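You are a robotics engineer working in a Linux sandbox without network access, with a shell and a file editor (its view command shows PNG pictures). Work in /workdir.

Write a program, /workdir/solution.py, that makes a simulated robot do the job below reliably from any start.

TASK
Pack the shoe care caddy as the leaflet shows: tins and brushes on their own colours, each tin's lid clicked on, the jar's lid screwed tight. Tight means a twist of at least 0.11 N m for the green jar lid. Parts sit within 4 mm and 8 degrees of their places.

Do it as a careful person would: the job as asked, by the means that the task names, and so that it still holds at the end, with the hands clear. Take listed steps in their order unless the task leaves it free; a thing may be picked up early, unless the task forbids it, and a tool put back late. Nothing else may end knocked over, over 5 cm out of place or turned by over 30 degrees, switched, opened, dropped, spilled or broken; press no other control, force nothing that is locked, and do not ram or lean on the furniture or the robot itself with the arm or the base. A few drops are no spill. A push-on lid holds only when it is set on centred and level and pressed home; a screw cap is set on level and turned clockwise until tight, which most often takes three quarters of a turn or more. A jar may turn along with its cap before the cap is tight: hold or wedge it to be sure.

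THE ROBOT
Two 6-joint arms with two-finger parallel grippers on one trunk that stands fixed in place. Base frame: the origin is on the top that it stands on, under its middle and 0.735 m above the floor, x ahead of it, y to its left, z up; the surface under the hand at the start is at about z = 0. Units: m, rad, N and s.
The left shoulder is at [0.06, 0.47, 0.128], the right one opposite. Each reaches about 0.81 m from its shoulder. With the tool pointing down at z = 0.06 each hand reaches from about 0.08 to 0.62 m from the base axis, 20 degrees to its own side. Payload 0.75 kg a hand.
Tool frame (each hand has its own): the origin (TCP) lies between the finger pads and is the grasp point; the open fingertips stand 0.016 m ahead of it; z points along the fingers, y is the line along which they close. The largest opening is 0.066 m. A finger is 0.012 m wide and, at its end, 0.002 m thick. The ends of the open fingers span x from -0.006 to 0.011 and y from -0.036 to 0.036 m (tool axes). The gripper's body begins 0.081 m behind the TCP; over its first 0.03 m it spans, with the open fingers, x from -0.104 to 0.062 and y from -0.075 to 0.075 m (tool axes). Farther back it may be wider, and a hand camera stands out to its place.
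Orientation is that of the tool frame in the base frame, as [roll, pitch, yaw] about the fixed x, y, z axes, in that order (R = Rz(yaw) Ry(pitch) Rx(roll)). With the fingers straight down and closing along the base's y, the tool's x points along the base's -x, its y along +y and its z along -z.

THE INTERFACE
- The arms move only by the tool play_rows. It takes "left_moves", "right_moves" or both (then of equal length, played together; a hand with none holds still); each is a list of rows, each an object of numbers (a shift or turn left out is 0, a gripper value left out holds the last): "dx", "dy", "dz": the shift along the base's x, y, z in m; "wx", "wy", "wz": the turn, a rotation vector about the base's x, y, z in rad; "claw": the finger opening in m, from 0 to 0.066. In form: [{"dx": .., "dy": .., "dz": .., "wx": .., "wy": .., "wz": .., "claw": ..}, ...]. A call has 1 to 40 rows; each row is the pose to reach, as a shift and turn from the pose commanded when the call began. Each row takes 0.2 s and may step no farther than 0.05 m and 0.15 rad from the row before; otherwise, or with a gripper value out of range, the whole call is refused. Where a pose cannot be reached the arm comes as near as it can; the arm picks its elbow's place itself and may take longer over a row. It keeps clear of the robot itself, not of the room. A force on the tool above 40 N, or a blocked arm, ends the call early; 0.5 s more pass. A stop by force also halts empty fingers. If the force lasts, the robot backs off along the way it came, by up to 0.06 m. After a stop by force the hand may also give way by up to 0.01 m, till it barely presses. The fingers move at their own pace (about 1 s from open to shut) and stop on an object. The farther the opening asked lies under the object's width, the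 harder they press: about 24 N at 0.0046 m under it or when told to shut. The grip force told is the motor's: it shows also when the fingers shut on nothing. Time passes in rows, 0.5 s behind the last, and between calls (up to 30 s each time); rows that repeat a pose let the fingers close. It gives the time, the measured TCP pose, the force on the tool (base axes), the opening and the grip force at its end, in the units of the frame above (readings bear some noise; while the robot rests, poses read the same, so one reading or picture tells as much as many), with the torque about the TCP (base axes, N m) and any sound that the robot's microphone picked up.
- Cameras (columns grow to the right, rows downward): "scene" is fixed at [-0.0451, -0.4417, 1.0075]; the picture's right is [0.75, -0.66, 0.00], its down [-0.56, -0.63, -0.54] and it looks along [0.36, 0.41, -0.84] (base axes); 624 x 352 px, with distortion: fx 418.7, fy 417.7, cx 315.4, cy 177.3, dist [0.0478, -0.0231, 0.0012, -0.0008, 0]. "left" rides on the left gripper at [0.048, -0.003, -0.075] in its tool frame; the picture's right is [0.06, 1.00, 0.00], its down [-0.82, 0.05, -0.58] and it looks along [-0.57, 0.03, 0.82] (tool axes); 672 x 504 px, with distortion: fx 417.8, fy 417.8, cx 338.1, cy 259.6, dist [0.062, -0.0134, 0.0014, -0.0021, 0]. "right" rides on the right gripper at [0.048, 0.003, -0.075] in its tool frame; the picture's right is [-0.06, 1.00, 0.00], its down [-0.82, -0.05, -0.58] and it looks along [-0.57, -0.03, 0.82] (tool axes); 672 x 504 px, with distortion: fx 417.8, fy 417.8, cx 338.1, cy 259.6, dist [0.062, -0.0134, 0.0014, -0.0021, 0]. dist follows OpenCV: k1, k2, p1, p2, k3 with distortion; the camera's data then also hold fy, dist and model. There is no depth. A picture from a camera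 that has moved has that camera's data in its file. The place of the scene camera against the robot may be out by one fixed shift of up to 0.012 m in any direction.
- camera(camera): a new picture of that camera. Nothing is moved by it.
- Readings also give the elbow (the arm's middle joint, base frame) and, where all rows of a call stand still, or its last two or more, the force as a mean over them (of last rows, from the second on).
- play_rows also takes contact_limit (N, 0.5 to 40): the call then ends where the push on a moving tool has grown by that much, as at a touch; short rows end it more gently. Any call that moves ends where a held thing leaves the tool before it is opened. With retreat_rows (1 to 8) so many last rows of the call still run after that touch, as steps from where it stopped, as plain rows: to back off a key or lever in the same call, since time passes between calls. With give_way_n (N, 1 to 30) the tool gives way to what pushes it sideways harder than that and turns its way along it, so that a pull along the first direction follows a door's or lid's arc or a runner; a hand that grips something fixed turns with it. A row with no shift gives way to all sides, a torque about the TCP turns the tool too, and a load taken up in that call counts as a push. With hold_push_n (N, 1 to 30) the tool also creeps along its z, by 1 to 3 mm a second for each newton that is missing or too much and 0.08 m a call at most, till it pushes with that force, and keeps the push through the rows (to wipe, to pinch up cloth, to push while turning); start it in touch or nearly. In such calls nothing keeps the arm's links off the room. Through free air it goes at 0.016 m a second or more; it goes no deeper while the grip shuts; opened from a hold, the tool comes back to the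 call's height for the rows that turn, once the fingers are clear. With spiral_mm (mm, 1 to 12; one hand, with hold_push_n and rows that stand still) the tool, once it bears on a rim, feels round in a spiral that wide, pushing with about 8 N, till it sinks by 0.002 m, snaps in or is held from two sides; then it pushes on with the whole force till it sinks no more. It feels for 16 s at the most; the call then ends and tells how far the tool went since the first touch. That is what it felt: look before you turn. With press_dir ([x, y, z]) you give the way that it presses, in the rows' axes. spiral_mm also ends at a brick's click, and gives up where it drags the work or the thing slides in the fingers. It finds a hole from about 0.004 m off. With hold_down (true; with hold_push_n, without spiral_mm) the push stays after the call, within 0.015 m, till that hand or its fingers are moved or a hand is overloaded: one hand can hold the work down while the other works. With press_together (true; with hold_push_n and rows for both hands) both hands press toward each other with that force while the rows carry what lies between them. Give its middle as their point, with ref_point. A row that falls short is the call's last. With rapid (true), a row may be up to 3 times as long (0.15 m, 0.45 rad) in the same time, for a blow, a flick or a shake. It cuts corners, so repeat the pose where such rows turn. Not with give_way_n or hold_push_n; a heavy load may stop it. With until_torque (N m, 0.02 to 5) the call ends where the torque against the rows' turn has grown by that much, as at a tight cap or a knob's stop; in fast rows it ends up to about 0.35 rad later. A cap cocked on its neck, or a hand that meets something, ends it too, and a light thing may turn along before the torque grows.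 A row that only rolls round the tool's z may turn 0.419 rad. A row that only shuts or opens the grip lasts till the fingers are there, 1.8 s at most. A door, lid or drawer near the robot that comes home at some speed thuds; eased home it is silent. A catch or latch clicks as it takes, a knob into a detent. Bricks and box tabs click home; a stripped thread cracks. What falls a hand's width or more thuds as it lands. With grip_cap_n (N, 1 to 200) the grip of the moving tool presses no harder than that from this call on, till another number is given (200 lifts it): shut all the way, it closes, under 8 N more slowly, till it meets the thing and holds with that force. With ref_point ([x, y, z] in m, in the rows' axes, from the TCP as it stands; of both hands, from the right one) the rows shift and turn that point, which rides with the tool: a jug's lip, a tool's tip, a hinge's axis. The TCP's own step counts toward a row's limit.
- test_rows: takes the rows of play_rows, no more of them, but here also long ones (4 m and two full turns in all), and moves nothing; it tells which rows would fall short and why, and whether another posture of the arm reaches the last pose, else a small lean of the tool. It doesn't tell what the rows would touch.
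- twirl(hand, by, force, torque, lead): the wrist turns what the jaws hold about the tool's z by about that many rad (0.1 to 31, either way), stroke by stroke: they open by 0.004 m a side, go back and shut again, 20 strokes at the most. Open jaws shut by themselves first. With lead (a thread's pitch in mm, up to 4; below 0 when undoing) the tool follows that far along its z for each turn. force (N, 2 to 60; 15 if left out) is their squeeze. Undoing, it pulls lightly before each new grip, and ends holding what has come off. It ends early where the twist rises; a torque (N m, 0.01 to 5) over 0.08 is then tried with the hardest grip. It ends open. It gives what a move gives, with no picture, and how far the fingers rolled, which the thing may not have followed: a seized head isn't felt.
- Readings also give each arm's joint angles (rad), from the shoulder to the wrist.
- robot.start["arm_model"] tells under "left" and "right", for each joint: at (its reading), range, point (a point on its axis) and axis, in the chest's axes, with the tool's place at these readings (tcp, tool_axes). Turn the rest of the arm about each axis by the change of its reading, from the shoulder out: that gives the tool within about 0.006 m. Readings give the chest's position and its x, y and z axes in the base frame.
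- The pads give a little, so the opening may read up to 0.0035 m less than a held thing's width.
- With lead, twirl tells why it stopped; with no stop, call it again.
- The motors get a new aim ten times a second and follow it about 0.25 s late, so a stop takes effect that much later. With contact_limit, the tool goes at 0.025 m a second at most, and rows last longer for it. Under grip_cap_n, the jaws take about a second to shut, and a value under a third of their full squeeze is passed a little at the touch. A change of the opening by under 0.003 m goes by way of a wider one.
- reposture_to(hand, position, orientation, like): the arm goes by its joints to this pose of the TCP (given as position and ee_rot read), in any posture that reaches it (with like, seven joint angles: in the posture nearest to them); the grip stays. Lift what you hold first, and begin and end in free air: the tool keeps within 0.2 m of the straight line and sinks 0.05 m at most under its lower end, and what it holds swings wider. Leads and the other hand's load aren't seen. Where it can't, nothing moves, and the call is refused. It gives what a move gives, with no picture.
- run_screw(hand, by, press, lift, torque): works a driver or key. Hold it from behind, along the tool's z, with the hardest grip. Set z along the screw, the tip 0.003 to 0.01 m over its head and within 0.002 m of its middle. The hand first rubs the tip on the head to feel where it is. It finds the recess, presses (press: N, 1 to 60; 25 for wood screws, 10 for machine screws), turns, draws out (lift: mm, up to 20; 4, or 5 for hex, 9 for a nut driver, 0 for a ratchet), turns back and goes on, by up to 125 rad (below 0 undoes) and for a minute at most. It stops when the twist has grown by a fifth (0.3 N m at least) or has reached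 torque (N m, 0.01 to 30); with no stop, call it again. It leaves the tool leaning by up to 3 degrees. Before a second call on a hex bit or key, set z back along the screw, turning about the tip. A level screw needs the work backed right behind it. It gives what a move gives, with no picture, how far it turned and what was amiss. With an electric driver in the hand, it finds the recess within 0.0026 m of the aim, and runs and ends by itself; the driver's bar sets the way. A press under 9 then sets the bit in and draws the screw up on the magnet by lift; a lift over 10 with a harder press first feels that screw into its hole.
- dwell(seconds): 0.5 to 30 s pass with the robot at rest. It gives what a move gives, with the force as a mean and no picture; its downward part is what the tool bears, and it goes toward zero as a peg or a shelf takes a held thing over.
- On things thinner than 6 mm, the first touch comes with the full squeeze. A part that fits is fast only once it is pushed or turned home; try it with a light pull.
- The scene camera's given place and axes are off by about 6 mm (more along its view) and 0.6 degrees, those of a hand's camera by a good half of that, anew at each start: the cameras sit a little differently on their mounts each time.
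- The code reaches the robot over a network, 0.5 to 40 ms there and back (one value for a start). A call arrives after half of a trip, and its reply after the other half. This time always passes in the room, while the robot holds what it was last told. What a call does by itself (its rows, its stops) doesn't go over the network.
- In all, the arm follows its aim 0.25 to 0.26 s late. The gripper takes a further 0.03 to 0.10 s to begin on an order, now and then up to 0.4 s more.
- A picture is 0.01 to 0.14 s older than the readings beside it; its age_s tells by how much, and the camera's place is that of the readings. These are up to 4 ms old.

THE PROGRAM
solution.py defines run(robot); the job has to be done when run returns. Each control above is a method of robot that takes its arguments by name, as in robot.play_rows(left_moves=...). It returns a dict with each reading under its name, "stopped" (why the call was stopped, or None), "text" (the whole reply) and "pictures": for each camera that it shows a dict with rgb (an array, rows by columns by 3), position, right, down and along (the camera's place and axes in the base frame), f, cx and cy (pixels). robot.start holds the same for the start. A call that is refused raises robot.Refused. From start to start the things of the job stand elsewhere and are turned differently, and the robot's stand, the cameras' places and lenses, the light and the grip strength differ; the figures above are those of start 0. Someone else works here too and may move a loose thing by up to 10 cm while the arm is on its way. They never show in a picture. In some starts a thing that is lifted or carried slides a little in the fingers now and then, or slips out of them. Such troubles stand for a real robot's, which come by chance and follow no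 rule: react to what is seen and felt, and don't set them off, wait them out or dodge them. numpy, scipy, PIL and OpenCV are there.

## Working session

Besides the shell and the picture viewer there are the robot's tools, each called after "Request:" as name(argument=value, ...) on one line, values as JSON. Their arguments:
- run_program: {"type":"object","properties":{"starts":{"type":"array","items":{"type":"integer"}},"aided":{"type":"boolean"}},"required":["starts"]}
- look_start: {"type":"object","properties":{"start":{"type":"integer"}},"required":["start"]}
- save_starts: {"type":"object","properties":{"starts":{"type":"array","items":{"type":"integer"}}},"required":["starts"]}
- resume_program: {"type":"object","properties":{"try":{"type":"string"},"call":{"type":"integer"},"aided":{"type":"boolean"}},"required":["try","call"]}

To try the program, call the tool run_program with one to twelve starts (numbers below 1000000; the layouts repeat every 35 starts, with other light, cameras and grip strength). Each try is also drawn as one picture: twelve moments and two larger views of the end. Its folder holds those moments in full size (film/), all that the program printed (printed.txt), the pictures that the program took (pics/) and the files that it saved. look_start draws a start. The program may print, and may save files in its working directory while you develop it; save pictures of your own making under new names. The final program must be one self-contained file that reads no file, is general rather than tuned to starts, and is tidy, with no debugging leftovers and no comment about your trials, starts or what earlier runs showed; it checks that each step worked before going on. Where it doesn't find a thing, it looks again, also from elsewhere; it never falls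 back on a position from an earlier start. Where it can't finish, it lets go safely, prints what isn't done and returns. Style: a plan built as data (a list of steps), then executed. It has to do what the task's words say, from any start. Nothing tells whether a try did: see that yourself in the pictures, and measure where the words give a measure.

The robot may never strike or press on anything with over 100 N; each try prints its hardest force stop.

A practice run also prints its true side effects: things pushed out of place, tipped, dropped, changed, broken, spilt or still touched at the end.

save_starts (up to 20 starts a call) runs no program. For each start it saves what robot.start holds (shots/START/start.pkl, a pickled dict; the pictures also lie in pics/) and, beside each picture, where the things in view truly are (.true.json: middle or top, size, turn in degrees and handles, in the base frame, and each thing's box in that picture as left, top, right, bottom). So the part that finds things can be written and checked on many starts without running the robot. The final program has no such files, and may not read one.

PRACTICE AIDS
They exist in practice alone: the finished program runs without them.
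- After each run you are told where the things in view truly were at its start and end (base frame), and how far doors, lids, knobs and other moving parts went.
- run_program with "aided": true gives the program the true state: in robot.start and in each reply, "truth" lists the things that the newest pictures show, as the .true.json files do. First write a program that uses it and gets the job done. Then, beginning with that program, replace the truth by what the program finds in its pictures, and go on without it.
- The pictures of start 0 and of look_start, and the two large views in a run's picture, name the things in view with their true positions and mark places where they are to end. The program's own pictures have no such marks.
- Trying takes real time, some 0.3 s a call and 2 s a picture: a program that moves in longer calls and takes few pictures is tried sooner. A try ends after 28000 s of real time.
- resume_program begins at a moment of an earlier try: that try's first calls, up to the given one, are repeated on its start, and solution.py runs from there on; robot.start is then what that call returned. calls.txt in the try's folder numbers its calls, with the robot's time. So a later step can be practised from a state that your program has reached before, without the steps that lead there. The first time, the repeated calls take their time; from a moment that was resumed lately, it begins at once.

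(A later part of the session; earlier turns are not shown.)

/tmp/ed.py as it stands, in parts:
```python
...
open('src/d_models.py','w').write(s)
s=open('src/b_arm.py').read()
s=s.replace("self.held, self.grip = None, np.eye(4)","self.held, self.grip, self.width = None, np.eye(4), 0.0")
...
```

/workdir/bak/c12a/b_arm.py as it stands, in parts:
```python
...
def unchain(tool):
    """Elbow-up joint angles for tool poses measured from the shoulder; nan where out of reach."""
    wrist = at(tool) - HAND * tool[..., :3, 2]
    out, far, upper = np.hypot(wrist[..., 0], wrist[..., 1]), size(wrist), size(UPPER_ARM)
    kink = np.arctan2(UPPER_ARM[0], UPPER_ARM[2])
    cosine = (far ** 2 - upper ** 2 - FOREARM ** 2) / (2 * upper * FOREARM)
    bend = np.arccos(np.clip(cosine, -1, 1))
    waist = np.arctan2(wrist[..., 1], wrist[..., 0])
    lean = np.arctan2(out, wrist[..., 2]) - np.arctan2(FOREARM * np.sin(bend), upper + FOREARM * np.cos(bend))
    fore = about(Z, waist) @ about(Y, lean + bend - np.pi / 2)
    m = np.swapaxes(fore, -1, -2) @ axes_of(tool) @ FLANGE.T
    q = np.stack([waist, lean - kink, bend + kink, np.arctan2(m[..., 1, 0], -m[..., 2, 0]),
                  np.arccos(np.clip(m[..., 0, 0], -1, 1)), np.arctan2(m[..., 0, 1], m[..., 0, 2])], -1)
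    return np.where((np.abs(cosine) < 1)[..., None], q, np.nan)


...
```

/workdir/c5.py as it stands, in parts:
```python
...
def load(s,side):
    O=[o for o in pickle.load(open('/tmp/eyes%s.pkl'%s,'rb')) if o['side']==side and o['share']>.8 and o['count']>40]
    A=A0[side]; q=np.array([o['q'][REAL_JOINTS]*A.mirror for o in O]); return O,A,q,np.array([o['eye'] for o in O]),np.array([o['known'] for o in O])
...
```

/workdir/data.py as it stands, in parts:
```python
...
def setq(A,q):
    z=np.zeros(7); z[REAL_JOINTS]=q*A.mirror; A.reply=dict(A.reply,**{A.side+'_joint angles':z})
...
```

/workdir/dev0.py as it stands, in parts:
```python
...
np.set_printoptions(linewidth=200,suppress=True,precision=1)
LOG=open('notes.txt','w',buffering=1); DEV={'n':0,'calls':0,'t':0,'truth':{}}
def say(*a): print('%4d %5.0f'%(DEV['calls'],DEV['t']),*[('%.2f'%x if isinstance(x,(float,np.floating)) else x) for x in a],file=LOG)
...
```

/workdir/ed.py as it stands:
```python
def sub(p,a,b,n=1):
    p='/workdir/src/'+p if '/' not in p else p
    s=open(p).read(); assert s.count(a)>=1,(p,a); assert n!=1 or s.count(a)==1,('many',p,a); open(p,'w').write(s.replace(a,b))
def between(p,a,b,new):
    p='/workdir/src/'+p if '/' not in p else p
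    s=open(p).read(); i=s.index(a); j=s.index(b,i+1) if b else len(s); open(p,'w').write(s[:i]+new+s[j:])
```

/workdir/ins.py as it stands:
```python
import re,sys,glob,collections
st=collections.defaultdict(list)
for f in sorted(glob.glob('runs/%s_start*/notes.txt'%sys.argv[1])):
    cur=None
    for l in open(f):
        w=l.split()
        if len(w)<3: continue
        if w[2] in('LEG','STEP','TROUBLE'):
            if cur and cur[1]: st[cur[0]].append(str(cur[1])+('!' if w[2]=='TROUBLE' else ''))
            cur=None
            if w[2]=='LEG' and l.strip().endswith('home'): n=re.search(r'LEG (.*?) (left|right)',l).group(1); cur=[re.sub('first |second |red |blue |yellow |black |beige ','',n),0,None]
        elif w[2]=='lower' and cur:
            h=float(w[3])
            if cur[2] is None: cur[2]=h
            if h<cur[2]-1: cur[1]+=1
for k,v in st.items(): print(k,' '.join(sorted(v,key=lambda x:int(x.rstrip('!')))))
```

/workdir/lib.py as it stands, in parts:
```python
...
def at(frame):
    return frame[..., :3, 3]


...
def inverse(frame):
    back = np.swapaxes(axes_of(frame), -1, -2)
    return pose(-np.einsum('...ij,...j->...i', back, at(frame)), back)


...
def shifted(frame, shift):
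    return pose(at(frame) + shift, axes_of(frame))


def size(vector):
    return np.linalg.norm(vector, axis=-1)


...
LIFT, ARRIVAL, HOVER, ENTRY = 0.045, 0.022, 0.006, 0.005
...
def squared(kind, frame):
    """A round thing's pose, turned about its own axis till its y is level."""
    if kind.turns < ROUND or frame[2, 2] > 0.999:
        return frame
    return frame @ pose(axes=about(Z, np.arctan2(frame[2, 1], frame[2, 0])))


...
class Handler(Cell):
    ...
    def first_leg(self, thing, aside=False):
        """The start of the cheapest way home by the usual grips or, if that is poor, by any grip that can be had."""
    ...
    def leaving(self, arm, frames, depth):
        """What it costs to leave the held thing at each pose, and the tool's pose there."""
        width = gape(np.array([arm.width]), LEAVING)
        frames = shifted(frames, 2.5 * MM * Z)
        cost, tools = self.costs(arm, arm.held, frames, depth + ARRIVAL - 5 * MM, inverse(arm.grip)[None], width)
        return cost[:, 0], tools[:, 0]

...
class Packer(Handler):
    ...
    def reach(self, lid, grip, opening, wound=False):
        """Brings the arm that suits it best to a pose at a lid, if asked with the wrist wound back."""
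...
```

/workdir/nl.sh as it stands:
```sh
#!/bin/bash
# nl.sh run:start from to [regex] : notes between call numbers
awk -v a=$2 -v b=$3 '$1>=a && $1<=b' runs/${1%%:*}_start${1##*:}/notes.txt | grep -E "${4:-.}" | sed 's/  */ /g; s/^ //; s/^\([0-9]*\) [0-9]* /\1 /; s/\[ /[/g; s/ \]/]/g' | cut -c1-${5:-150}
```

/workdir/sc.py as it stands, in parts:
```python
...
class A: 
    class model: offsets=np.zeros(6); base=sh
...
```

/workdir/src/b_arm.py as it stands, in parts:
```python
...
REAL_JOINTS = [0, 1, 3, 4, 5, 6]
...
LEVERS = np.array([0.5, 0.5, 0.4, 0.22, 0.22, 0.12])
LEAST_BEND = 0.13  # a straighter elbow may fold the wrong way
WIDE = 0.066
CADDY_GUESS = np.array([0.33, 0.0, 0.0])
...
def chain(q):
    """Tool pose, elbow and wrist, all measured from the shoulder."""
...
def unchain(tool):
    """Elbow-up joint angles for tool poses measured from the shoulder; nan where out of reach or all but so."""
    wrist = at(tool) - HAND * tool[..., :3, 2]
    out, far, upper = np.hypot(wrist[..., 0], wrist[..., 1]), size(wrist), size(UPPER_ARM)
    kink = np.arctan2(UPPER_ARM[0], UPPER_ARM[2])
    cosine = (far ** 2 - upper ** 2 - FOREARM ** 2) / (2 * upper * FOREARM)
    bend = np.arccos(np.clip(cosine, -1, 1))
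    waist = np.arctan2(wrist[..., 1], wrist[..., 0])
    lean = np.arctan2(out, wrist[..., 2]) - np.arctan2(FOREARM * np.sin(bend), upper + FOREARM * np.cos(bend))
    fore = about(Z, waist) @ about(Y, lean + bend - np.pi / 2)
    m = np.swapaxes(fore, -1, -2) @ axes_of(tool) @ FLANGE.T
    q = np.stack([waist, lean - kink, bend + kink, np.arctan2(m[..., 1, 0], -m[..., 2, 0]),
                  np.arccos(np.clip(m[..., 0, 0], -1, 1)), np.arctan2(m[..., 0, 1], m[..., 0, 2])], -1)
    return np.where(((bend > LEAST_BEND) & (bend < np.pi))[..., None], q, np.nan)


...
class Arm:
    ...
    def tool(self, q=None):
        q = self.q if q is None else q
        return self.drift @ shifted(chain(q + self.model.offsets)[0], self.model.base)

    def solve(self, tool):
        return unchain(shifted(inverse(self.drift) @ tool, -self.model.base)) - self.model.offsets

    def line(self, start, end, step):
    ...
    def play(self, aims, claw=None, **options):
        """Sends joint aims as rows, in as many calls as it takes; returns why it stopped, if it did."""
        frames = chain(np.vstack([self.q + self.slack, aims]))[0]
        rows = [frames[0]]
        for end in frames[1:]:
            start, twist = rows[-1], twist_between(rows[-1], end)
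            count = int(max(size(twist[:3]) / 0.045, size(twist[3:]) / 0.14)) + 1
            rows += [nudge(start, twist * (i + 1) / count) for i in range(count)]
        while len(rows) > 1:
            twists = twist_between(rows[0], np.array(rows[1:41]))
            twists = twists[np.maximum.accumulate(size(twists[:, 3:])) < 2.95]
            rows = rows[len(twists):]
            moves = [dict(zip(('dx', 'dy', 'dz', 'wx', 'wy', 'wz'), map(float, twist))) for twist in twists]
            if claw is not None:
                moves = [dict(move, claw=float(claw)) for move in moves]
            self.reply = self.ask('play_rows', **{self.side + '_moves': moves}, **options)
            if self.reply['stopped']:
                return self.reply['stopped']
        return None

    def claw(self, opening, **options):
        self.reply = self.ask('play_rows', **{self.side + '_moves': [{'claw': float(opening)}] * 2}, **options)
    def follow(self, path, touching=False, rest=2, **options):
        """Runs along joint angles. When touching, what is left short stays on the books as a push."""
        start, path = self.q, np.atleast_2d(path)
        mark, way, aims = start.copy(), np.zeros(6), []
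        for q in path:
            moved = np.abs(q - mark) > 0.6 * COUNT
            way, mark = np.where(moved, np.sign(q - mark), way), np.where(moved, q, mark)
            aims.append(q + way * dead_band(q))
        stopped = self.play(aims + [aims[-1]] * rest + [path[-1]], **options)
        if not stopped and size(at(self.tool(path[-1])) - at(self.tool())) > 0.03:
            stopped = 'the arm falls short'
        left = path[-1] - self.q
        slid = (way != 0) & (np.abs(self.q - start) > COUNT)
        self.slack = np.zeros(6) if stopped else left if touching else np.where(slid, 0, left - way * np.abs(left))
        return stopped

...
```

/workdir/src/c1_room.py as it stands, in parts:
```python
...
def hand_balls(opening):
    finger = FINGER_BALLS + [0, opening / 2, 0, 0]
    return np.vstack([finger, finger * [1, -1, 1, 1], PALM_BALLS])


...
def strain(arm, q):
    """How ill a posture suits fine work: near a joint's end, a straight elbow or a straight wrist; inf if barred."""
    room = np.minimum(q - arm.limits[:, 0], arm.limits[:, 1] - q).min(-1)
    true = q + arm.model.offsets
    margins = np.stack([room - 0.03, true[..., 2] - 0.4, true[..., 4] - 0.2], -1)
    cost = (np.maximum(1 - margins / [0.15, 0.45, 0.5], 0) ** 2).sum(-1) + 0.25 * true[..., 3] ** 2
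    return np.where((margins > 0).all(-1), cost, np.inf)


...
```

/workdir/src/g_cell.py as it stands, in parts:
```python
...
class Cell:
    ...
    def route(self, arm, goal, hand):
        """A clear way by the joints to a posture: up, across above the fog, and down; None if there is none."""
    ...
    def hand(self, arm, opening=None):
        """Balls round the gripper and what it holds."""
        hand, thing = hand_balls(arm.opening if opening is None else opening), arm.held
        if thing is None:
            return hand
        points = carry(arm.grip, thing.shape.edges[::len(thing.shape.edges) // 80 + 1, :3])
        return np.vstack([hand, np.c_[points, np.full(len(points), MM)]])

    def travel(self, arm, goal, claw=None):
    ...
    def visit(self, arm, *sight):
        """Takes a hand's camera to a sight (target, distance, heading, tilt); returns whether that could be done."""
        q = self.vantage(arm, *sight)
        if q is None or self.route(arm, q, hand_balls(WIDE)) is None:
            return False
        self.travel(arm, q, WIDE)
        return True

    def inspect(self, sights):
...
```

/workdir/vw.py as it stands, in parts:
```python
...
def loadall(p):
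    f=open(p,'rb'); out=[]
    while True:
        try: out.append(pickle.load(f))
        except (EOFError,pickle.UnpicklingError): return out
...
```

```bash
cd /workdir && cat > t7.py <<'EOF'
from vw import *
np.set_printoptions(precision=2,suppress=True,linewidth=200)
for st,a,b in((127,349,360),(134,570,578)):
  log=loadall('/workdir/runs/033_start%d/log.pkl'%st)
  for i,(n,kw,r) in enumerate(log):
    if a<=i+1<=b and n!='camera':
        s='left' if 'left_moves' in kw else 'right'; mv=kw[s+'_moves'][-1]
        print(i+1,s,len(kw[s+'_moves']),np.array(r[s+'_joint angles'])[REAL_JOINTS],np.array(r[s+'_position'])*1e3,'cmd',np.array([mv.get(k,0) for k in('dx','dy','dz')]).round(3)*1e3,(r['stopped'] or '')[-90:-45])
print(pickle.load(open('shots/35/start.pkl','rb'))['arm_model']['left']['range'])
EOF
python3 t7.py; ./nl.sh 033:127 344 372 . 140; ./nl.sh 033:127 262 276 . 140
```

```text
350 left 8 [0.76 0.87 0.7  0.27 1.47 1.9 ] [450.6  27.2  84.9] cmd [  2.  -6. -16.] 
351 left 15 [0.77 0.87 0.75 0.27 1.42 1.89] [447.4  24.8  67.7] cmd [ -3.  -4. -18.] 
352 left 15 [0.77 0.88 0.73 0.26 1.42 1.9 ] [448.2  22.3  68.4] cmd [ 0. -3.  0.] 
353 left 2 [0.77 0.88 0.74 0.26 1.41 1.9 ] [448.2  22.2  65.8] cmd [0. 0. 0.] 
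354 left 13 [0.77 0.91 0.56 0.26 1.58 1.94] [447.5  23.6 104.5] cmd [-0.  2. 46.] 
355 left 27 [0.9  0.83 0.21 0.21 1.74 0.71] [395.  -17.2 252.6] cmd [-108.  -81.  138.] 
356 left 27 [0.92 0.81 0.25 0.18 1.72 0.53] [387.1 -21.6 251.7] cmd [ -96.  -64. -130.] 
359 left 20 [1.39 0.66 1.11 0.17 1.57 0.61] [112.3 -12.8  74.7] cmd [-272.    6. -170.] 
571 left 11 [ 1.91 -0.3   1.98 -0.    1.95 -0.22] [  3.9 308.1 223.7] cmd [-46. 111.  18.] 
573 left 38 [ 0.23 -0.65  1.72  0.08  1.75  0.93] [243.3 412.1 358. ] cmd [234. 105. 134.] 
574 left 35 [-0.59 -1.04  1.93 -0.08  1.75  2.03] [133.9 539.1 344.5] cmd [-150.  117.  -35.] 
575 left 15 [-0.58 -1.04  1.94 -0.1   1.75  2.06] [132.9 540.3 343.6] cmd [ -25.   25. -108.] 
577 left 40 [1.2  0.19 1.42 0.12 1.44 2.76] [194.   55.8 201.8] cmd [  63. -484. -131.] 
[[-3.05433, 3.05433], [-1.81514, 1.22173], [0.0, 0.0], [0.03491, 3.10669], [-3.05433, 3.05433], [-1.8326, 2.19911], [-3.05433, 3.05433]]
344 SOUND snap
344 at grip [-0.5 -0.2 -1.4 -1.8 -0.4 -5.2]
345 STEP place jar
345 LEG jar left 4.61 from [138.1 27. 8.1] z [-10.8 -23.6 -96.6] to home
349 refit p100 jar cad 0.78 sh 0.90 od 2.32 move [-0.3 0.5 -0.1 1. 0.7 -3.7] 
352 at grip [0.3 -0.4 0.9 -0.3 -0.3 1.7]
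353 closed 32.90 34.00 24.80
357 held p101 jar cad 0.93 sh 0.88 od 0.33 move [-0.9 0. -1.2 4.9 -4.2 -9.8] 
357 TROUBLE out of reach
358 held p102 jar cad 0.93 sh 0.86 od 0.31 move [0.1 -0. -0.2 1.9 -1.4 1.7] 
360 held p103 jar cad 1.00 sh 0.90 od -0.20 move [0.4 -0.2 0.6 -4.3 -8.8 -2.7] 
362 held p104 jar cad 1.00 sh 0.93 od -0.24 move [-0. 0.1 0.1 1.3 -0.7 -0.6] 
362 lower 6.00 miss [-0.4 -1. -6.4 -5.4 0.5 2.2] arm [0.4 0.9 0.2]
364 held p105 jar cad 0.00 sh 0.93 od -0.25 move [0.1 -0.1 0.1 -2. -3.5 0.3] 
364 lower -1.50 miss [0.9 0.9 -2.4 7.8 1.6 -0.3] arm [-0.9 -0.9 0.]
366 held p106 jar cad 0.00 sh 0.92 od -0.21 move [0.2 0.2 0.1 4. -5. -1.] 
366 down [0.9 0.6 -1.8 8.3 7.4 -3.2]
368 held p107 jar cad 0.00 sh 0.92 od -0.22 move [0. 0.1 0. 3.4 -0.3 -0.4] 
368 down [0.8 0.6 -2.3 11.9 9. -2.4]
371 refit p108 jar cad 1.00 sh 0.92 od 0.26 move [0.1 1.8 -2.2 12.3 8. 1.1] 
371 STEP place jar
371 LEG jar right 0.78 from [-195.7 1.2 0.] z [-49.9 -0.1 -86.7] to home
263 held p76 yellow tin cad 0.76 sh 0.90 od 1.58 move [-1.8 0.8 0.6 38. 95.6 5.] 
263 lower 4.00 miss [-0. -1.1 -3.3 -33.5 -98.8 0.] arm [0. 1.1 0.]
265 held p77 yellow tin cad 0.99 sh 0.78 od 1.79 move [1.2 -0.8 0.7 -43.5 -82.2 -1.5] 
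265 down [0.5 -1.1 -1.3 14.8 -18.3 0.]
267 held p78 yellow tin cad 0.99 sh 0.77 od 1.74 move [0.1 0. 0.1 3.1 -3.5 -1.3] 
267 down [0.5 -1.1 -0.8 20.5 -12.9 0.]
270 refit p79 yellow tin cad 0.82 sh 0.95 od 2.04 move [-0. -0.9 -0.5 19.5 -11.2 -4.4] 
270 STEP place red lid
270 TROUBLE red lid is out of reach
270 STEP place red lid
273 LEG red lid left 2.14 from [-154.3 352.4 7.2] z [-8.1 33.4 -93.9] to home
276 refit p80 red lid cad 0.00 sh 0.97 od 2.02 move [-0.3 -1.9 -0.8 107.2 -45.2 56.] 
```

```bash
cd /workdir && cat > t7.py <<'EOF'
from vw import *
import re
for f in sorted(glob.glob('/workdir/runs/03[013]_start*/log.pkl')):
    out=[]; legs=[(int(l.split()[0]),' '.join(l.split()[3:6])) for l in open(f.replace('log.pkl','notes.txt')) if ' LEG ' in l]
    lo={}
    for i,(n,kw,r) in enumerate(loadall(f)):
        for s in('left','right'):
            if kw.get(s+'_moves'):
                q=r[s+'_joint angles'][3]
                if q<.5:
                    k=max([l for l in legs if l[0]<=i],default=(0,'search')); lo[k]=min(lo.get(k,9),q)
    if lo: print(f.split('/')[-2][-3:],'; '.join('%s %.2f'%(k[1],v) for k,v in lo.items()))
EOF
python3 t7.py
```

```text
101 jar lid left 0.38
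103 search 0.48
109 first dauber right 0.26
111 jar lid left 0.29
112 search 0.40
113 search 0.43
117 search 0.43
119 first dauber right 0.37
122 yellow tin left 0.49; jar left 0.58 0.37; jar lid left 0.28
123 jar left 0.48 0.49; jar lid left 0.22
126 search 0.44; first dauber right 0.47
127 jar left 4.61 0.21
132 search 0.48
136 jar lid left 0.03
```

```bash
cd /workdir && grep -l "first_leg" *.py | xargs ls -t | head -8; grep -l truth_all *.py; cat p9b.py | head -40
```

```text
lib.py
solution.py
q3.py
p9b.py
p9.py
stt.py
p7.py
p6.py
camerr.py
crops.py
dump.py
h1.py
lay.py
sc2.py
t2.py
from data import *
import time,lib
lib.note=lambda *a:None
P=pickle.load(open('poses.pkl','rb'))
ORDER=['first dauber','second dauber','horn','eraser','stick','black brush','beige brush','red tin','blue tin','yellow tin','red lid','blue lid','yellow lid','jar','jar lid']
import os
cache=pickle.load(open('/tmp/legs%s.pkl'%0,'rb')) if os.path.exists('/tmp/legs%s.pkl'%0) else {}
rows=[]
for s in map(int,sys.argv[1:]):
    C=load(s,Handler); by={t.name:t for t in C.things}; txt=''
    for A in C.arms: setq(A,A.rest)
    for n,F in P[s]:
        th=by[n] if by[n].frame is None else by['second dauber']; th.frame=F
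    for n in ORDER:
        th=by[n]; txt+=' |'
        for k in range(4):
            th.frame=squared(th.kind,th.frame)
            if (s,n,k) not in cache:
                p=C.first_leg(th); cache[s,n,k]=p and (p[0].side,)+p[1:]
            p=cache[s,n,k]
            if p is None: break
            A,w,T,stop,c=p; A=C.arms[A=='right']; G=th.entry if stop is None else stop
            A.grip=inverse(th.frame)@T; A.grip=inverse(A.grip); A.held=th; A.width=w; th.frame=None; A.reply=dict(A.reply,**{A.side+'_opening':w})
            setq(A,A.solve(shifted(T,LIFT*Z))); depth=th.depth*(stop is None)
            (c2,),(T2,)=C.leaving(A,G[None],depth); t0=time.process_time()
            path=C.route(A,A.solve(shifted(T2,(depth+.022)*Z)),C.hand(A)); dt=time.process_time()-t0
            if path is None: txt+=' NONE'
            else:
                pts=carry(A.tool(path)@A.grip,th.shape.corners); z=pts[...,2].min(1); L=stride(path[1:],path[:-1]).sum(); (z.max()>.15) and print(" ",n,A.side,"q0",A.q*100,"q1",path[-1]*100,"from",at(A.tool())*1e3,"to",at(T2)*1e3,"det",len(C.detours(A,A.q,path[-1])),"\n     ",(pts.mean(1)[::4]*1e3).astype(int).tolist()); rows.append((ORDER.index(n),z.mean(),z.max(),L,dt)); txt+=' %d'%(z.max()*1e3)
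            A.held=None; th.frame=G; setq(A,A.rest); A.reply[A.side+'_opening']=WIDE
            if stop is None: break
        th.frame=th.home; th.packed=True
    print(s,txt,flush=True)

R=np.array(rows); print('mean z %.0f, mean max %.0f, len %.2f, time %.2f max %.2f'%(R[:,1].mean()*1e3,R[:,2].mean()*1e3,R[:,3].mean(),R[:,4].mean(),R[:,4].max()))
```

```bash
cd /workdir && cat > pl.py <<'EOF'
from data import *
import time,lib
lib.note=lambda *a:None
P=pickle.load(open('poses.pkl','rb'))
ORDER=['first dauber','second dauber','horn','eraser','stick','black brush','beige brush','red tin','blue tin','yellow tin','red lid','blue lid','yellow lid','jar','jar lid']
for s in map(int,sys.argv[1:]):
    C=load(s,Handler); by={t.name:t for t in C.things}; txt=''; legs=0
    for A in C.arms: setq(A,A.rest)
    for n,F in P[s]:
        th=by[n] if by[n].frame is None else by['second dauber']; th.frame=F
    for n in ORDER:
        th=by[n]; txt+=' '
        for k in range(4):
            th.frame=squared(th.kind,th.frame); p=C.first_leg(th)
            if p is None: txt+='NONE'; break
            A,w,T,stop,c=p; G=th.entry if stop is None else stop; legs+=1
            txt+=('%.1f'%c if k==0 else '')+A.side[0]
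            A.grip=inverse(T)@th.frame; A.held=th; A.width=w; th.frame=None; A.reply=dict(A.reply,**{A.side+'_opening':w})
            setq(A,A.solve(shifted(T,LIFT*Z))); depth=th.depth*(stop is None)
            (c2,),(T2,)=C.leaving(A,G[None],depth); q=A.solve(shifted(T2,(depth+.02)*Z))
            if not np.isfinite(c2): txt+='!'
            elif not np.isfinite(q).all() or C.route(A,q,C.hand(A)) is None: txt+='?'
            A.held=None; th.frame=G; setq(A,A.rest); A.reply[A.side+'_opening']=WIDE
            if stop is None: break
        th.frame=th.home; th.packed=True
    print('%2d'%s,legs,txt,flush=True)
EOF
./par.sh pl.py
cat > e1.py <<'EOF'
from ed import *
sub('b_arm.py','nan where out of reach or all but so."""','nan where out of reach."""')
sub('b_arm.py','np.where(((bend > LEAST_BEND) & (bend < np.pi))[..., None], q, np.nan)','np.where((np.abs(cosine) < 1)[..., None], q, np.nan)')
sub('b_arm.py','LEAST_BEND = 0.13  # a straighter elbow may fold the wrong way\n','STRETCHED = 0.45  # with its elbow any straighter, an arm may lock at full reach\n')
sub('b_arm.py','''        return unchain(shifted(inverse(self.drift) @ tool, -self.model.base)) - self.model.offsets
''','''        q = unchain(shifted(inverse(self.drift) @ tool, -self.model.base)) - self.model.offsets
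        return np.where(q[..., 2:3] > STRETCHED, q, np.nan)
''')
sub('c1_room.py','''    true = q + arm.model.offsets
    margins = np.stack([room - 0.03, true[..., 2] - 0.4, true[..., 4] - 0.2], -1)
    cost = (np.maximum(1 - margins / [0.15, 0.45, 0.5], 0) ** 2).sum(-1) + 0.25 * true[..., 3] ** 2
''','''    margins = np.stack([room - 0.03, q[..., 2] - STRETCHED - 0.1, q[..., 4] - 0.2], -1)
    cost = (np.maximum(1 - margins / [0.15, 0.33, 0.5], 0) ** 2).sum(-1) + 0.25 * q[..., 3] ** 2
''')
sub('b_arm.py','''        if not stopped and size(at(self.tool(path[-1])) - at(self.tool())) > 0.03:
            stopped = 'the arm falls short'
''','')
sub('b_arm.py','''                return self.reply['stopped']
''','''                return self.reply['stopped']
            if size(at(rows[0]) - at(chain(self.q)[0])) > 0.035:
                return 'the arm falls short'
''')
sub('g_cell.py','''        if q is None or self.route(arm, q, hand_balls(WIDE)) is None:
            return False
        self.travel(arm, q, WIDE)
        return True
''','''        if q is not None:
            with suppress(Trouble):
                self.travel(arm, q, WIDE)
                return True
        return False
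''')
EOF
python3 e1.py; ./build.sh; echo; ./par.sh pl.py
```

```text
 0 17  1.6l 1.5r 1.6r 4.1r 0.0r 2.3rl 10.0rr 0.4l 0.4l 0.4l 0.8l 0.8l 1.0l 0.3l 0.8l
 1 19  3.4ll 1.3rl 1.6r 5.8rl 0.1r 2.3rl 0.7r 0.6l 0.4l 0.4l 0.8l 0.7l 0.8l 0.4l 0.7l
 2 16  1.6l 1.6l 1.6r 2.1r 1.9r 2.4rl 0.7r 0.4l 0.4l 1.0l 0.9l 0.8l 1.3l 0.4l 1.0l
 3 18  1.4rl 1.3rl 1.6r 2.1r 0.1r 2.4rl 0.7r 0.4l 0.7l 0.5l 1.1l 0.8l 1.0r 0.3l 0.8l
 5 17  1.3rl 2.1r 1.6r 2.0r 0.0r 1.4r 0.7r 0.4l 0.5r 0.6l 1.0l 0.9l 0.9l 0.7l 2.1lr
 6 18  1.3rl 1.4rl 1.6r 1.9r 3.4rr 1.1r 0.7r 0.4l 0.4l 0.5l 0.8l 0.8l 1.6l 0.8l 1.7l
 8 19  1.3rl 1.3rl 1.6r 2.1r 0.0r 2.3rl 2.7rr 0.4l 0.4l 0.4l 1.0l 0.9l 0.8l 0.3l 0.6l
 9 18  2.3r 1.3rl 1.6r 6.8rr 0.0r 2.3rl 0.7r 0.5l 0.4l 0.5l 1.0l 0.8l 0.8l 0.3l 0.8l
12 18  1.3rl 1.3rl 1.6r 4.5r 0.0r 2.4rl 0.8r 0.4l 0.4l 0.5l 0.8l 0.9l 0.8l 3.8r 0.8l
21 16  2.3r 1.6r 1.6r 2.1r 0.0r 2.3rl 0.7r 0.5l 0.4l 0.5l 0.8l 0.9l 0.9l 3.6l 0.7l
27 17  3.6rl 1.5r 1.6r 2.0r 2.8r 2.3rl 0.7r 0.4l 1.1l 0.4l 0.9l 0.8l 0.8l 0.3l 0.8l
29 18  3.8ll 1.3rl 1.6r 2.0r 3.8rr 1.9r 0.7r 0.4l 0.4l 0.4l 0.9l 1.0l 0.8l 0.3l 0.7l

 0 17  1.6l 1.5r 1.5r 4.1r 0.1r 2.3rl 10.1rr 0.4l 0.4l 0.4l 0.8l 0.8l 1.0l 0.3l 0.8l
 1 19  3.4ll 1.3rl 1.6r 5.8rl 0.1r 2.3rl 0.7r 0.6l 0.4l 0.4l 0.8l 0.7l 0.8l 0.4l 0.7l
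 2 16  1.6l 1.6r 1.6r 2.1r 1.9r 2.4rl 0.7r 0.4l 0.4l 1.0l 0.9l 0.8l 1.3l 0.4l 1.0l
 3 18  1.5rl 1.3rl 1.5r 2.3r 0.1r 2.4rl 0.7r 0.4l 0.7l 0.5l 1.1l 0.8l 1.0l 0.3l 0.8l
 5 16  1.3rl 2.2r 1.5r 2.0r 0.0r 1.6r 0.7r 0.4l 0.5l 0.6l 1.0l 0.9l 0.9l 0.7l 2.1l
 6 19  1.3rl 1.5rl 1.6r 1.9r 3.4rr 1.1r 0.7r 0.4l 0.4l 0.5l 0.8l 0.8l 1.6l 0.8l 2.1lr
 8 19  1.3rl 1.3rl 1.6r 2.1r 0.0r 2.3rl 2.7rr 0.4l 0.4l 0.4l 1.0l 0.9l 0.8l 0.3l 0.7l
 9 18  2.3r 1.3rl 1.6r 6.8rr 0.1r 2.3rl 0.7r 0.5l 0.4l 0.5l 1.0l 0.8l 0.8l 0.3l 0.8l
12 18  1.3rl 1.3rl 1.6r 4.5r 0.0r 2.4rl 0.8r 0.4l 0.4l 0.5l 0.8l 0.9l 0.8l 4.0r 0.8l
21 16  2.4r 1.5r 1.6r 2.1r 0.0r 2.3rl 0.7r 0.7l 0.4l 0.4l 0.8l 0.9l 0.9l 3.6l 0.7l
27 17  3.6rl 1.5l 1.6r 2.1r 2.8r 2.3rl 0.7r 0.4l 1.1l 0.4l 0.9l 0.8l 0.8l 0.3r 0.8l
29 19  3.7ll 1.3rl 1.6r 2.1r 3.8rr 2.8rl 0.7r 0.4l 0.4l 0.4l 0.9l 1.0l 0.8l 0.3l 0.7l
```

```bash
cd /workdir && ./nl.sh 033:131 160 196 "LEG|lower|down|TROUBLE|closed|held" 125 | cut -d' ' -f1- | sed 's/held p[0-9]* eraser //; s/cad //' | head -34; echo; ./nl.sh 033:126 196 228 "LEG|lower|down|TROUBLE|closed|held" 125 | sed 's/held p[0-9]* eraser //; s/cad //' | head -30; python3 ins.py 033 | tail -16
```

```text
162 held p37 horn 0.98 sh 0.84 od 2.24 move [-0.5 0.4 -0.4 3.9 5. 1.3] 
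162 held p38 horn 0.90 sh 0.84 od 2.24 move [-0.5 0.4 -0.4 3.9 5. 1.3] 
162 down [-0.6 0.9 -14.2 -8.3 1.5 -5.]
165 held p39 horn 0.98 sh 0.85 od 2.12 move [-0.4 0.2 -0.3 3.2 3.3 -4.2] 
165 held p40 horn 0.90 sh 0.85 od 2.12 move [-0.4 0.2 -0.3 3.2 3.3 -4.2] 
165 down [0.1 0.4 -0.5 -15.6 -1.9 1.]
169 LEG eraser right 2.10 from [-136.9 -356. 8.1] z [-21.2 14.8 -96.6] to home
175 closed 19.40 20.00 20.80
178 0.91 sh 0.77 od 1.30 move [0.3 -0.5 -1. -13.6 -4.7 5.2] 
180 0.92 sh 0.82 od 1.23 move [0.5 2. -1. 35.3 -8.3 -3.3] 
180 lower 38.00 miss [0.3 -0.5 -25.6 -21. -2.7 5.9] arm [-0.7 -1.5 -11.4]
182 0.87 sh 0.83 od 1.25 move [0.1 -0.1 0.2 -2.9 1.6 2.5] 
182 lower 27.00 miss [-0.6 -1.5 -30.8 -3.9 3.8 -4.8] arm [0.6 1.5 0.]
184 0.92 sh 0.89 od 1.29 move [0.3 -0.1 0.1 -3.7 -5.2 2.8] 
184 lower 27.00 miss [-1.9 0.4 -33. -4.2 10.9 -0.4] arm [1.9 -0.4 0.]
186 0.95 sh 0.86 od 1.28 move [0.2 0.3 -0. 5.6 -4.5 -1.4] 
186 lower 27.00 miss [-0.3 -1. -31.1 -11. 9.2 3.3] arm [0.3 1. 0.]
188 0.95 sh 0.84 od 1.40 move [-0.1 -2.6 0.7 -63.4 -0.2 -1.1] 
188 lower 27.00 miss [0.2 0.5 -29.9 52.2 11.3 -0.1] arm [-0.2 -0.5 0.]
190 0.91 sh 0.84 od 0.92 move [0.2 -3.4 1.5 -114.9 -2.7 3.7] 
190 down [-0.1 -5.6 -22.8 136.5 28.4 -6.]
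192 0.82 sh 0.78 od 0.70 move [-0. -1.1 0.4 -41.8 3.3 7.3] 
192 down [-1. -10.9 -15.4 153.8 38.6 -13.4]
194 0.75 sh 0.86 od 2.01 move [-2.4 -23.6 13.3 -548.2 34.8 -35.5] 
194 down [-0.1 11. -24.4 685.8 7.4 9.8]
194 TROUBLE eraser does not go in
196 0.95 sh 0.87 od 2.00 move [0.1 0. 0. 0.7 -2.9 2.] 

196 0.84 sh 0.85 od 1.91 move [0.1 -0.4 -0.1 -7.8 -2.1 -3.] 
196 lower 27.00 miss [-2.9 0.5 -32.2 2.1 12.8 8.4] arm [2.9 -0.5 0.]
198 0.83 sh 0.91 od 1.85 move [-0.1 -0.2 0.2 -4.5 2.5 1.6] 
198 lower 27.00 miss [0.7 -0.1 -32.3 0.5 2.1 -4.3] arm [-0.7 0.1 0.]
200 0.84 sh 0.96 od 1.74 move [-0.2 -0.4 0.4 -10. 3.7 -2.1] 
200 lower 27.00 miss [-0.8 0.4 -32.8 2.9 3.7 5.4] arm [0.8 -0.4 0.]
202 0.85 sh 0.95 od 1.87 move [-0.1 -0.1 0.1 -3. 1.3 -0.7] 
202 lower 27.00 miss [-0.4 -0. -32.8 -4.4 6.7 5.8] arm [0.4 0. 0.]
204 0.85 sh 0.98 od 1.79 move [-0.2 0. 0.7 -8.9 4.1 0.4] 
204 lower 27.00 miss [0.6 -1.4 -32.3 1.3 4.3 -0.5] arm [-0.6 1.4 0.]
206 0.85 sh 0.94 od 1.88 move [-0.2 0.2 0.2 0.6 3.4 0.7] 
206 lower 27.00 miss [0.5 -0.2 -32.7 -6. 3.6 -0.5] arm [-0.5 0.2 0.]
208 0.85 sh 0.89 od 1.65 move [-0.2 0. 0.1 0.5 3.3 -0.1] 
208 lower 27.00 miss [-1.2 0.1 -34.5 -10.1 8.9 2.4] arm [1.2 -0.1 0.]
210 0.85 sh 0.93 od 1.76 move [-0.2 0. 0.1 0.6 2.3 -1.] 
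210 lower 27.00 miss [-1.1 0.3 -34.4 -11.1 8.3 1.] arm [1.1 -0.3 0.]
212 0.85 sh 0.91 od 1.86 move [-0.2 -0.2 -0. -3. 4.2 2.3] 
212 lower 27.00 miss [-0.8 0.9 -34.4 -7.3 5.6 -2.8] arm [0.8 -0.9 0.]
214 0.86 sh 0.85 od 1.63 move [-0.1 0.2 0.2 0.3 1.8 -5.8] 
214 lower 27.00 miss [0.7 -1.1 -32.3 -10.1 5.6 5.5] arm [-0.7 1.1 0.]
216 0.86 sh 0.85 od 1.66 move [-0.1 -0.2 -0. -3.1 1.8 1.7] 
216 lower 27.00 miss [0.1 -0.1 -34.9 -8.3 7.5 -0.5] arm [-0.1 0.1 0.]
218 0.86 sh 0.85 od 1.76 move [-0.1 0.1 0. 2.6 1.3 0.2] 
218 lower 27.00 miss [-1.2 0.2 -34.7 -14.1 9. -2.2] arm [1.2 -0.2 0.]
220 0.84 sh 0.85 od 1.79 move [-0.1 -0.1 0. -2.2 2. 0.] 
220 lower 27.00 miss [-0.1 0.4 -34.7 -9.8 8.8 -3.5] arm [0.1 -0.4 0.]
222 0.85 sh 0.85 od 1.77 move [-0.1 -0.1 0. -0.9 0.9 -0.2] 
222 lower 27.00 miss [0.2 0.4 -34.7 -10.4 8.9 1.8] arm [-0.2 -0.4 0.]
224 0.85 sh 0.85 od 1.71 move [-0. 0.1 0.1 1.9 0.1 -1.9] 
224 lower 27.00 miss [0.6 0.2 -32.5 -10.7 6.7 1.] arm [-0.6 -0.2 0.]
dauber 1 1 1 1 1 1 1 1 1 1 1 1 1 1 1 2 2 2 2 2 2 3 3 6
horn 1 1 1 2 2 2 2 3 3 4 5 6
eraser 2 2 2 2 2 2 3 3 3 4 4! 4 5 16!
stick 1 1 1 1 1 1 1 1 1 1 2 3
brush 1 1 1 1 1 1 1 1 1 2 2 2 2 2 2 2 2 2 3 3 3 3 4 5
tin 1 1 1 1 1 1 1 1 1 1 1 1 1 1 1 1 1 1 1 1 1 2 2 2 2 2 2 2 2 2 2 2 2 2 2 3
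lid 1 1 1 1 1 1 1 1 1 1 1 1 1 1 1 1 1 1 1 1 1 1 1 1 1 1 1 1 1 1 1 1 1 1 1 2
jar 1 1 1 1 2 2 2 2 3 3 3 6
jar lid 1 1 1 1 1 1 1 1! 1 2 2 2! 16!
```

```bash
cd /workdir && ls && wc -l src/* && cat build.sh final.sh dev.cfg
```

```text
__pycache__
an1.py
b1.py
bak
build.sh
bundle.py
c1.py
c2.py
c3.py
c4.py
c5.py
c6.py
c7.py
c8.py
c9.py
cal1.txt
cal2.pkl
cal3.pkl
cam.py
camerr.py
crops.py
data.py
dev.cfg
dev.py
dev0.py
devlog.py
devx.py
dump.py
e1.py
ed.py
edges.py
errm.py
errm2.py
errm3.py
exp1.py
exp2.py
exp3.py
exp4.py
exp5.py
exp6.py
exp7.py
exp8.py
exp9.py
f1.py
f10.py
f11.py
f12.py
f13.py
f14.py
f2.py
f3.py
f4.py
f5.py
f6.py
f7.py
f8.py
f9.py
fake.py
final.sh
fitcal.py
fric.py
fric2.py
g1.py
g2.py
g3.py
g4.py
h1.py
h2.py
h3.py
hs.py
hs2.py
hs3.py
hs4.py
hs5.py
ins.py
j1.py
j2.py
j3.py
k1.py
k2.py
kin.py
lay.py
lf.py
lib.py
ls_v.py
nl.sh
notes.txt
nt.sh
p1.py
p2.py
p3.py
p4.py
p5.py
p6.py
p7.py
p8.py
p9.py
p9b.py
paintpix.pkl
paintpix2.pkl
par.sh
pics
pix.npy
pl.py
poses.pkl
pv.py
q1.py
q2.py
q3.py
r1.py
r2.py
r3.py
rp.py
rt.py
rt2.py
runs
s1.py
s2.py
sc.py
sc2.py
sh.py
shots
sm.sh
solution.py
src
st.sh
start0
stt.py
t1.py
t2.py
t3.py
t4.py
t5.py
t6.py
t7.py
t_brush.py
t_daub.py
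t_horn.py
t_jar.py
tn.py
tools.py
truth_all.json
tune.py
v
views.pkl
vm.py
vw.py
    92 src/a_math.py
   261 src/b_arm.py
    32 src/c00_paints.py
   129 src/c0_shapes.py
   126 src/c1_room.py
   191 src/d_models.py
   280 src/e_vision.py
   216 src/f_find.py
   293 src/g_cell.py
   366 src/h_pack.py
   252 src/i_job.py
  2238 total
#!/bin/bash
# usage: build.sh [extra files]  -> lib.py (sources only) and solution.py (sources + extras)
cd /workdir
: > lib.py
for f in src/*.py; do cat $f >> lib.py; printf '\n\n' >> lib.py; done
if [ $# -gt 0 ]; then cat lib.py "$@" > solution.py; fi
#!/bin/bash
# builds the clean solution.py
cd /workdir && ./build.sh && grep -v "^ *note(" lib.py | python3 -c "
import sys; sys.stdout.write(sys.stdin.read().rstrip()+'\n')" > solution.py && python3 -c "
import ast,builtins,re
s=open('/workdir/solution.py').read(); t=ast.parse(s)
names=[n.id for n in ast.walk(t) if isinstance(n,ast.Name) and isinstance(n.ctx,ast.Load)]+[n.attr for n in ast.walk(t) if isinstance(n,ast.Attribute) and isinstance(n.ctx,ast.Load)]
defs=[n.name for n in ast.walk(t) if isinstance(n,(ast.FunctionDef,ast.ClassDef))]+[n.id for n in ast.walk(t) if isinstance(n,ast.Name) and isinstance(n.ctx,ast.Store)]+[n.attr for n in ast.walk(t) if isinstance(n,ast.Attribute) and isinstance(n.ctx,ast.Store)]+[a.arg for n in ast.walk(t) if isinstance(n,ast.arguments) for a in n.args+([n.vararg] if n.vararg else [])+([n.kwarg] if n.kwarg else [])]+[(a.asname or a.name) for n in ast.walk(t) if isinstance(n,(ast.Import,ast.ImportFrom)) for a in n.names]+[n.name for n in ast.walk(t) if isinstance(n,ast.ExceptHandler) and n.name]
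print('unused',sorted(set(defs)-set(names)))
print('undefined',sorted({n.id for n in ast.walk(t) if isinstance(n,ast.Name)}-set(defs)-set(dir(builtins))))
print('lines',s.count('\n'),'longest',max(map(len,s.split('\n'))),'note' in s, 'open(' in s)
"
dict()
```

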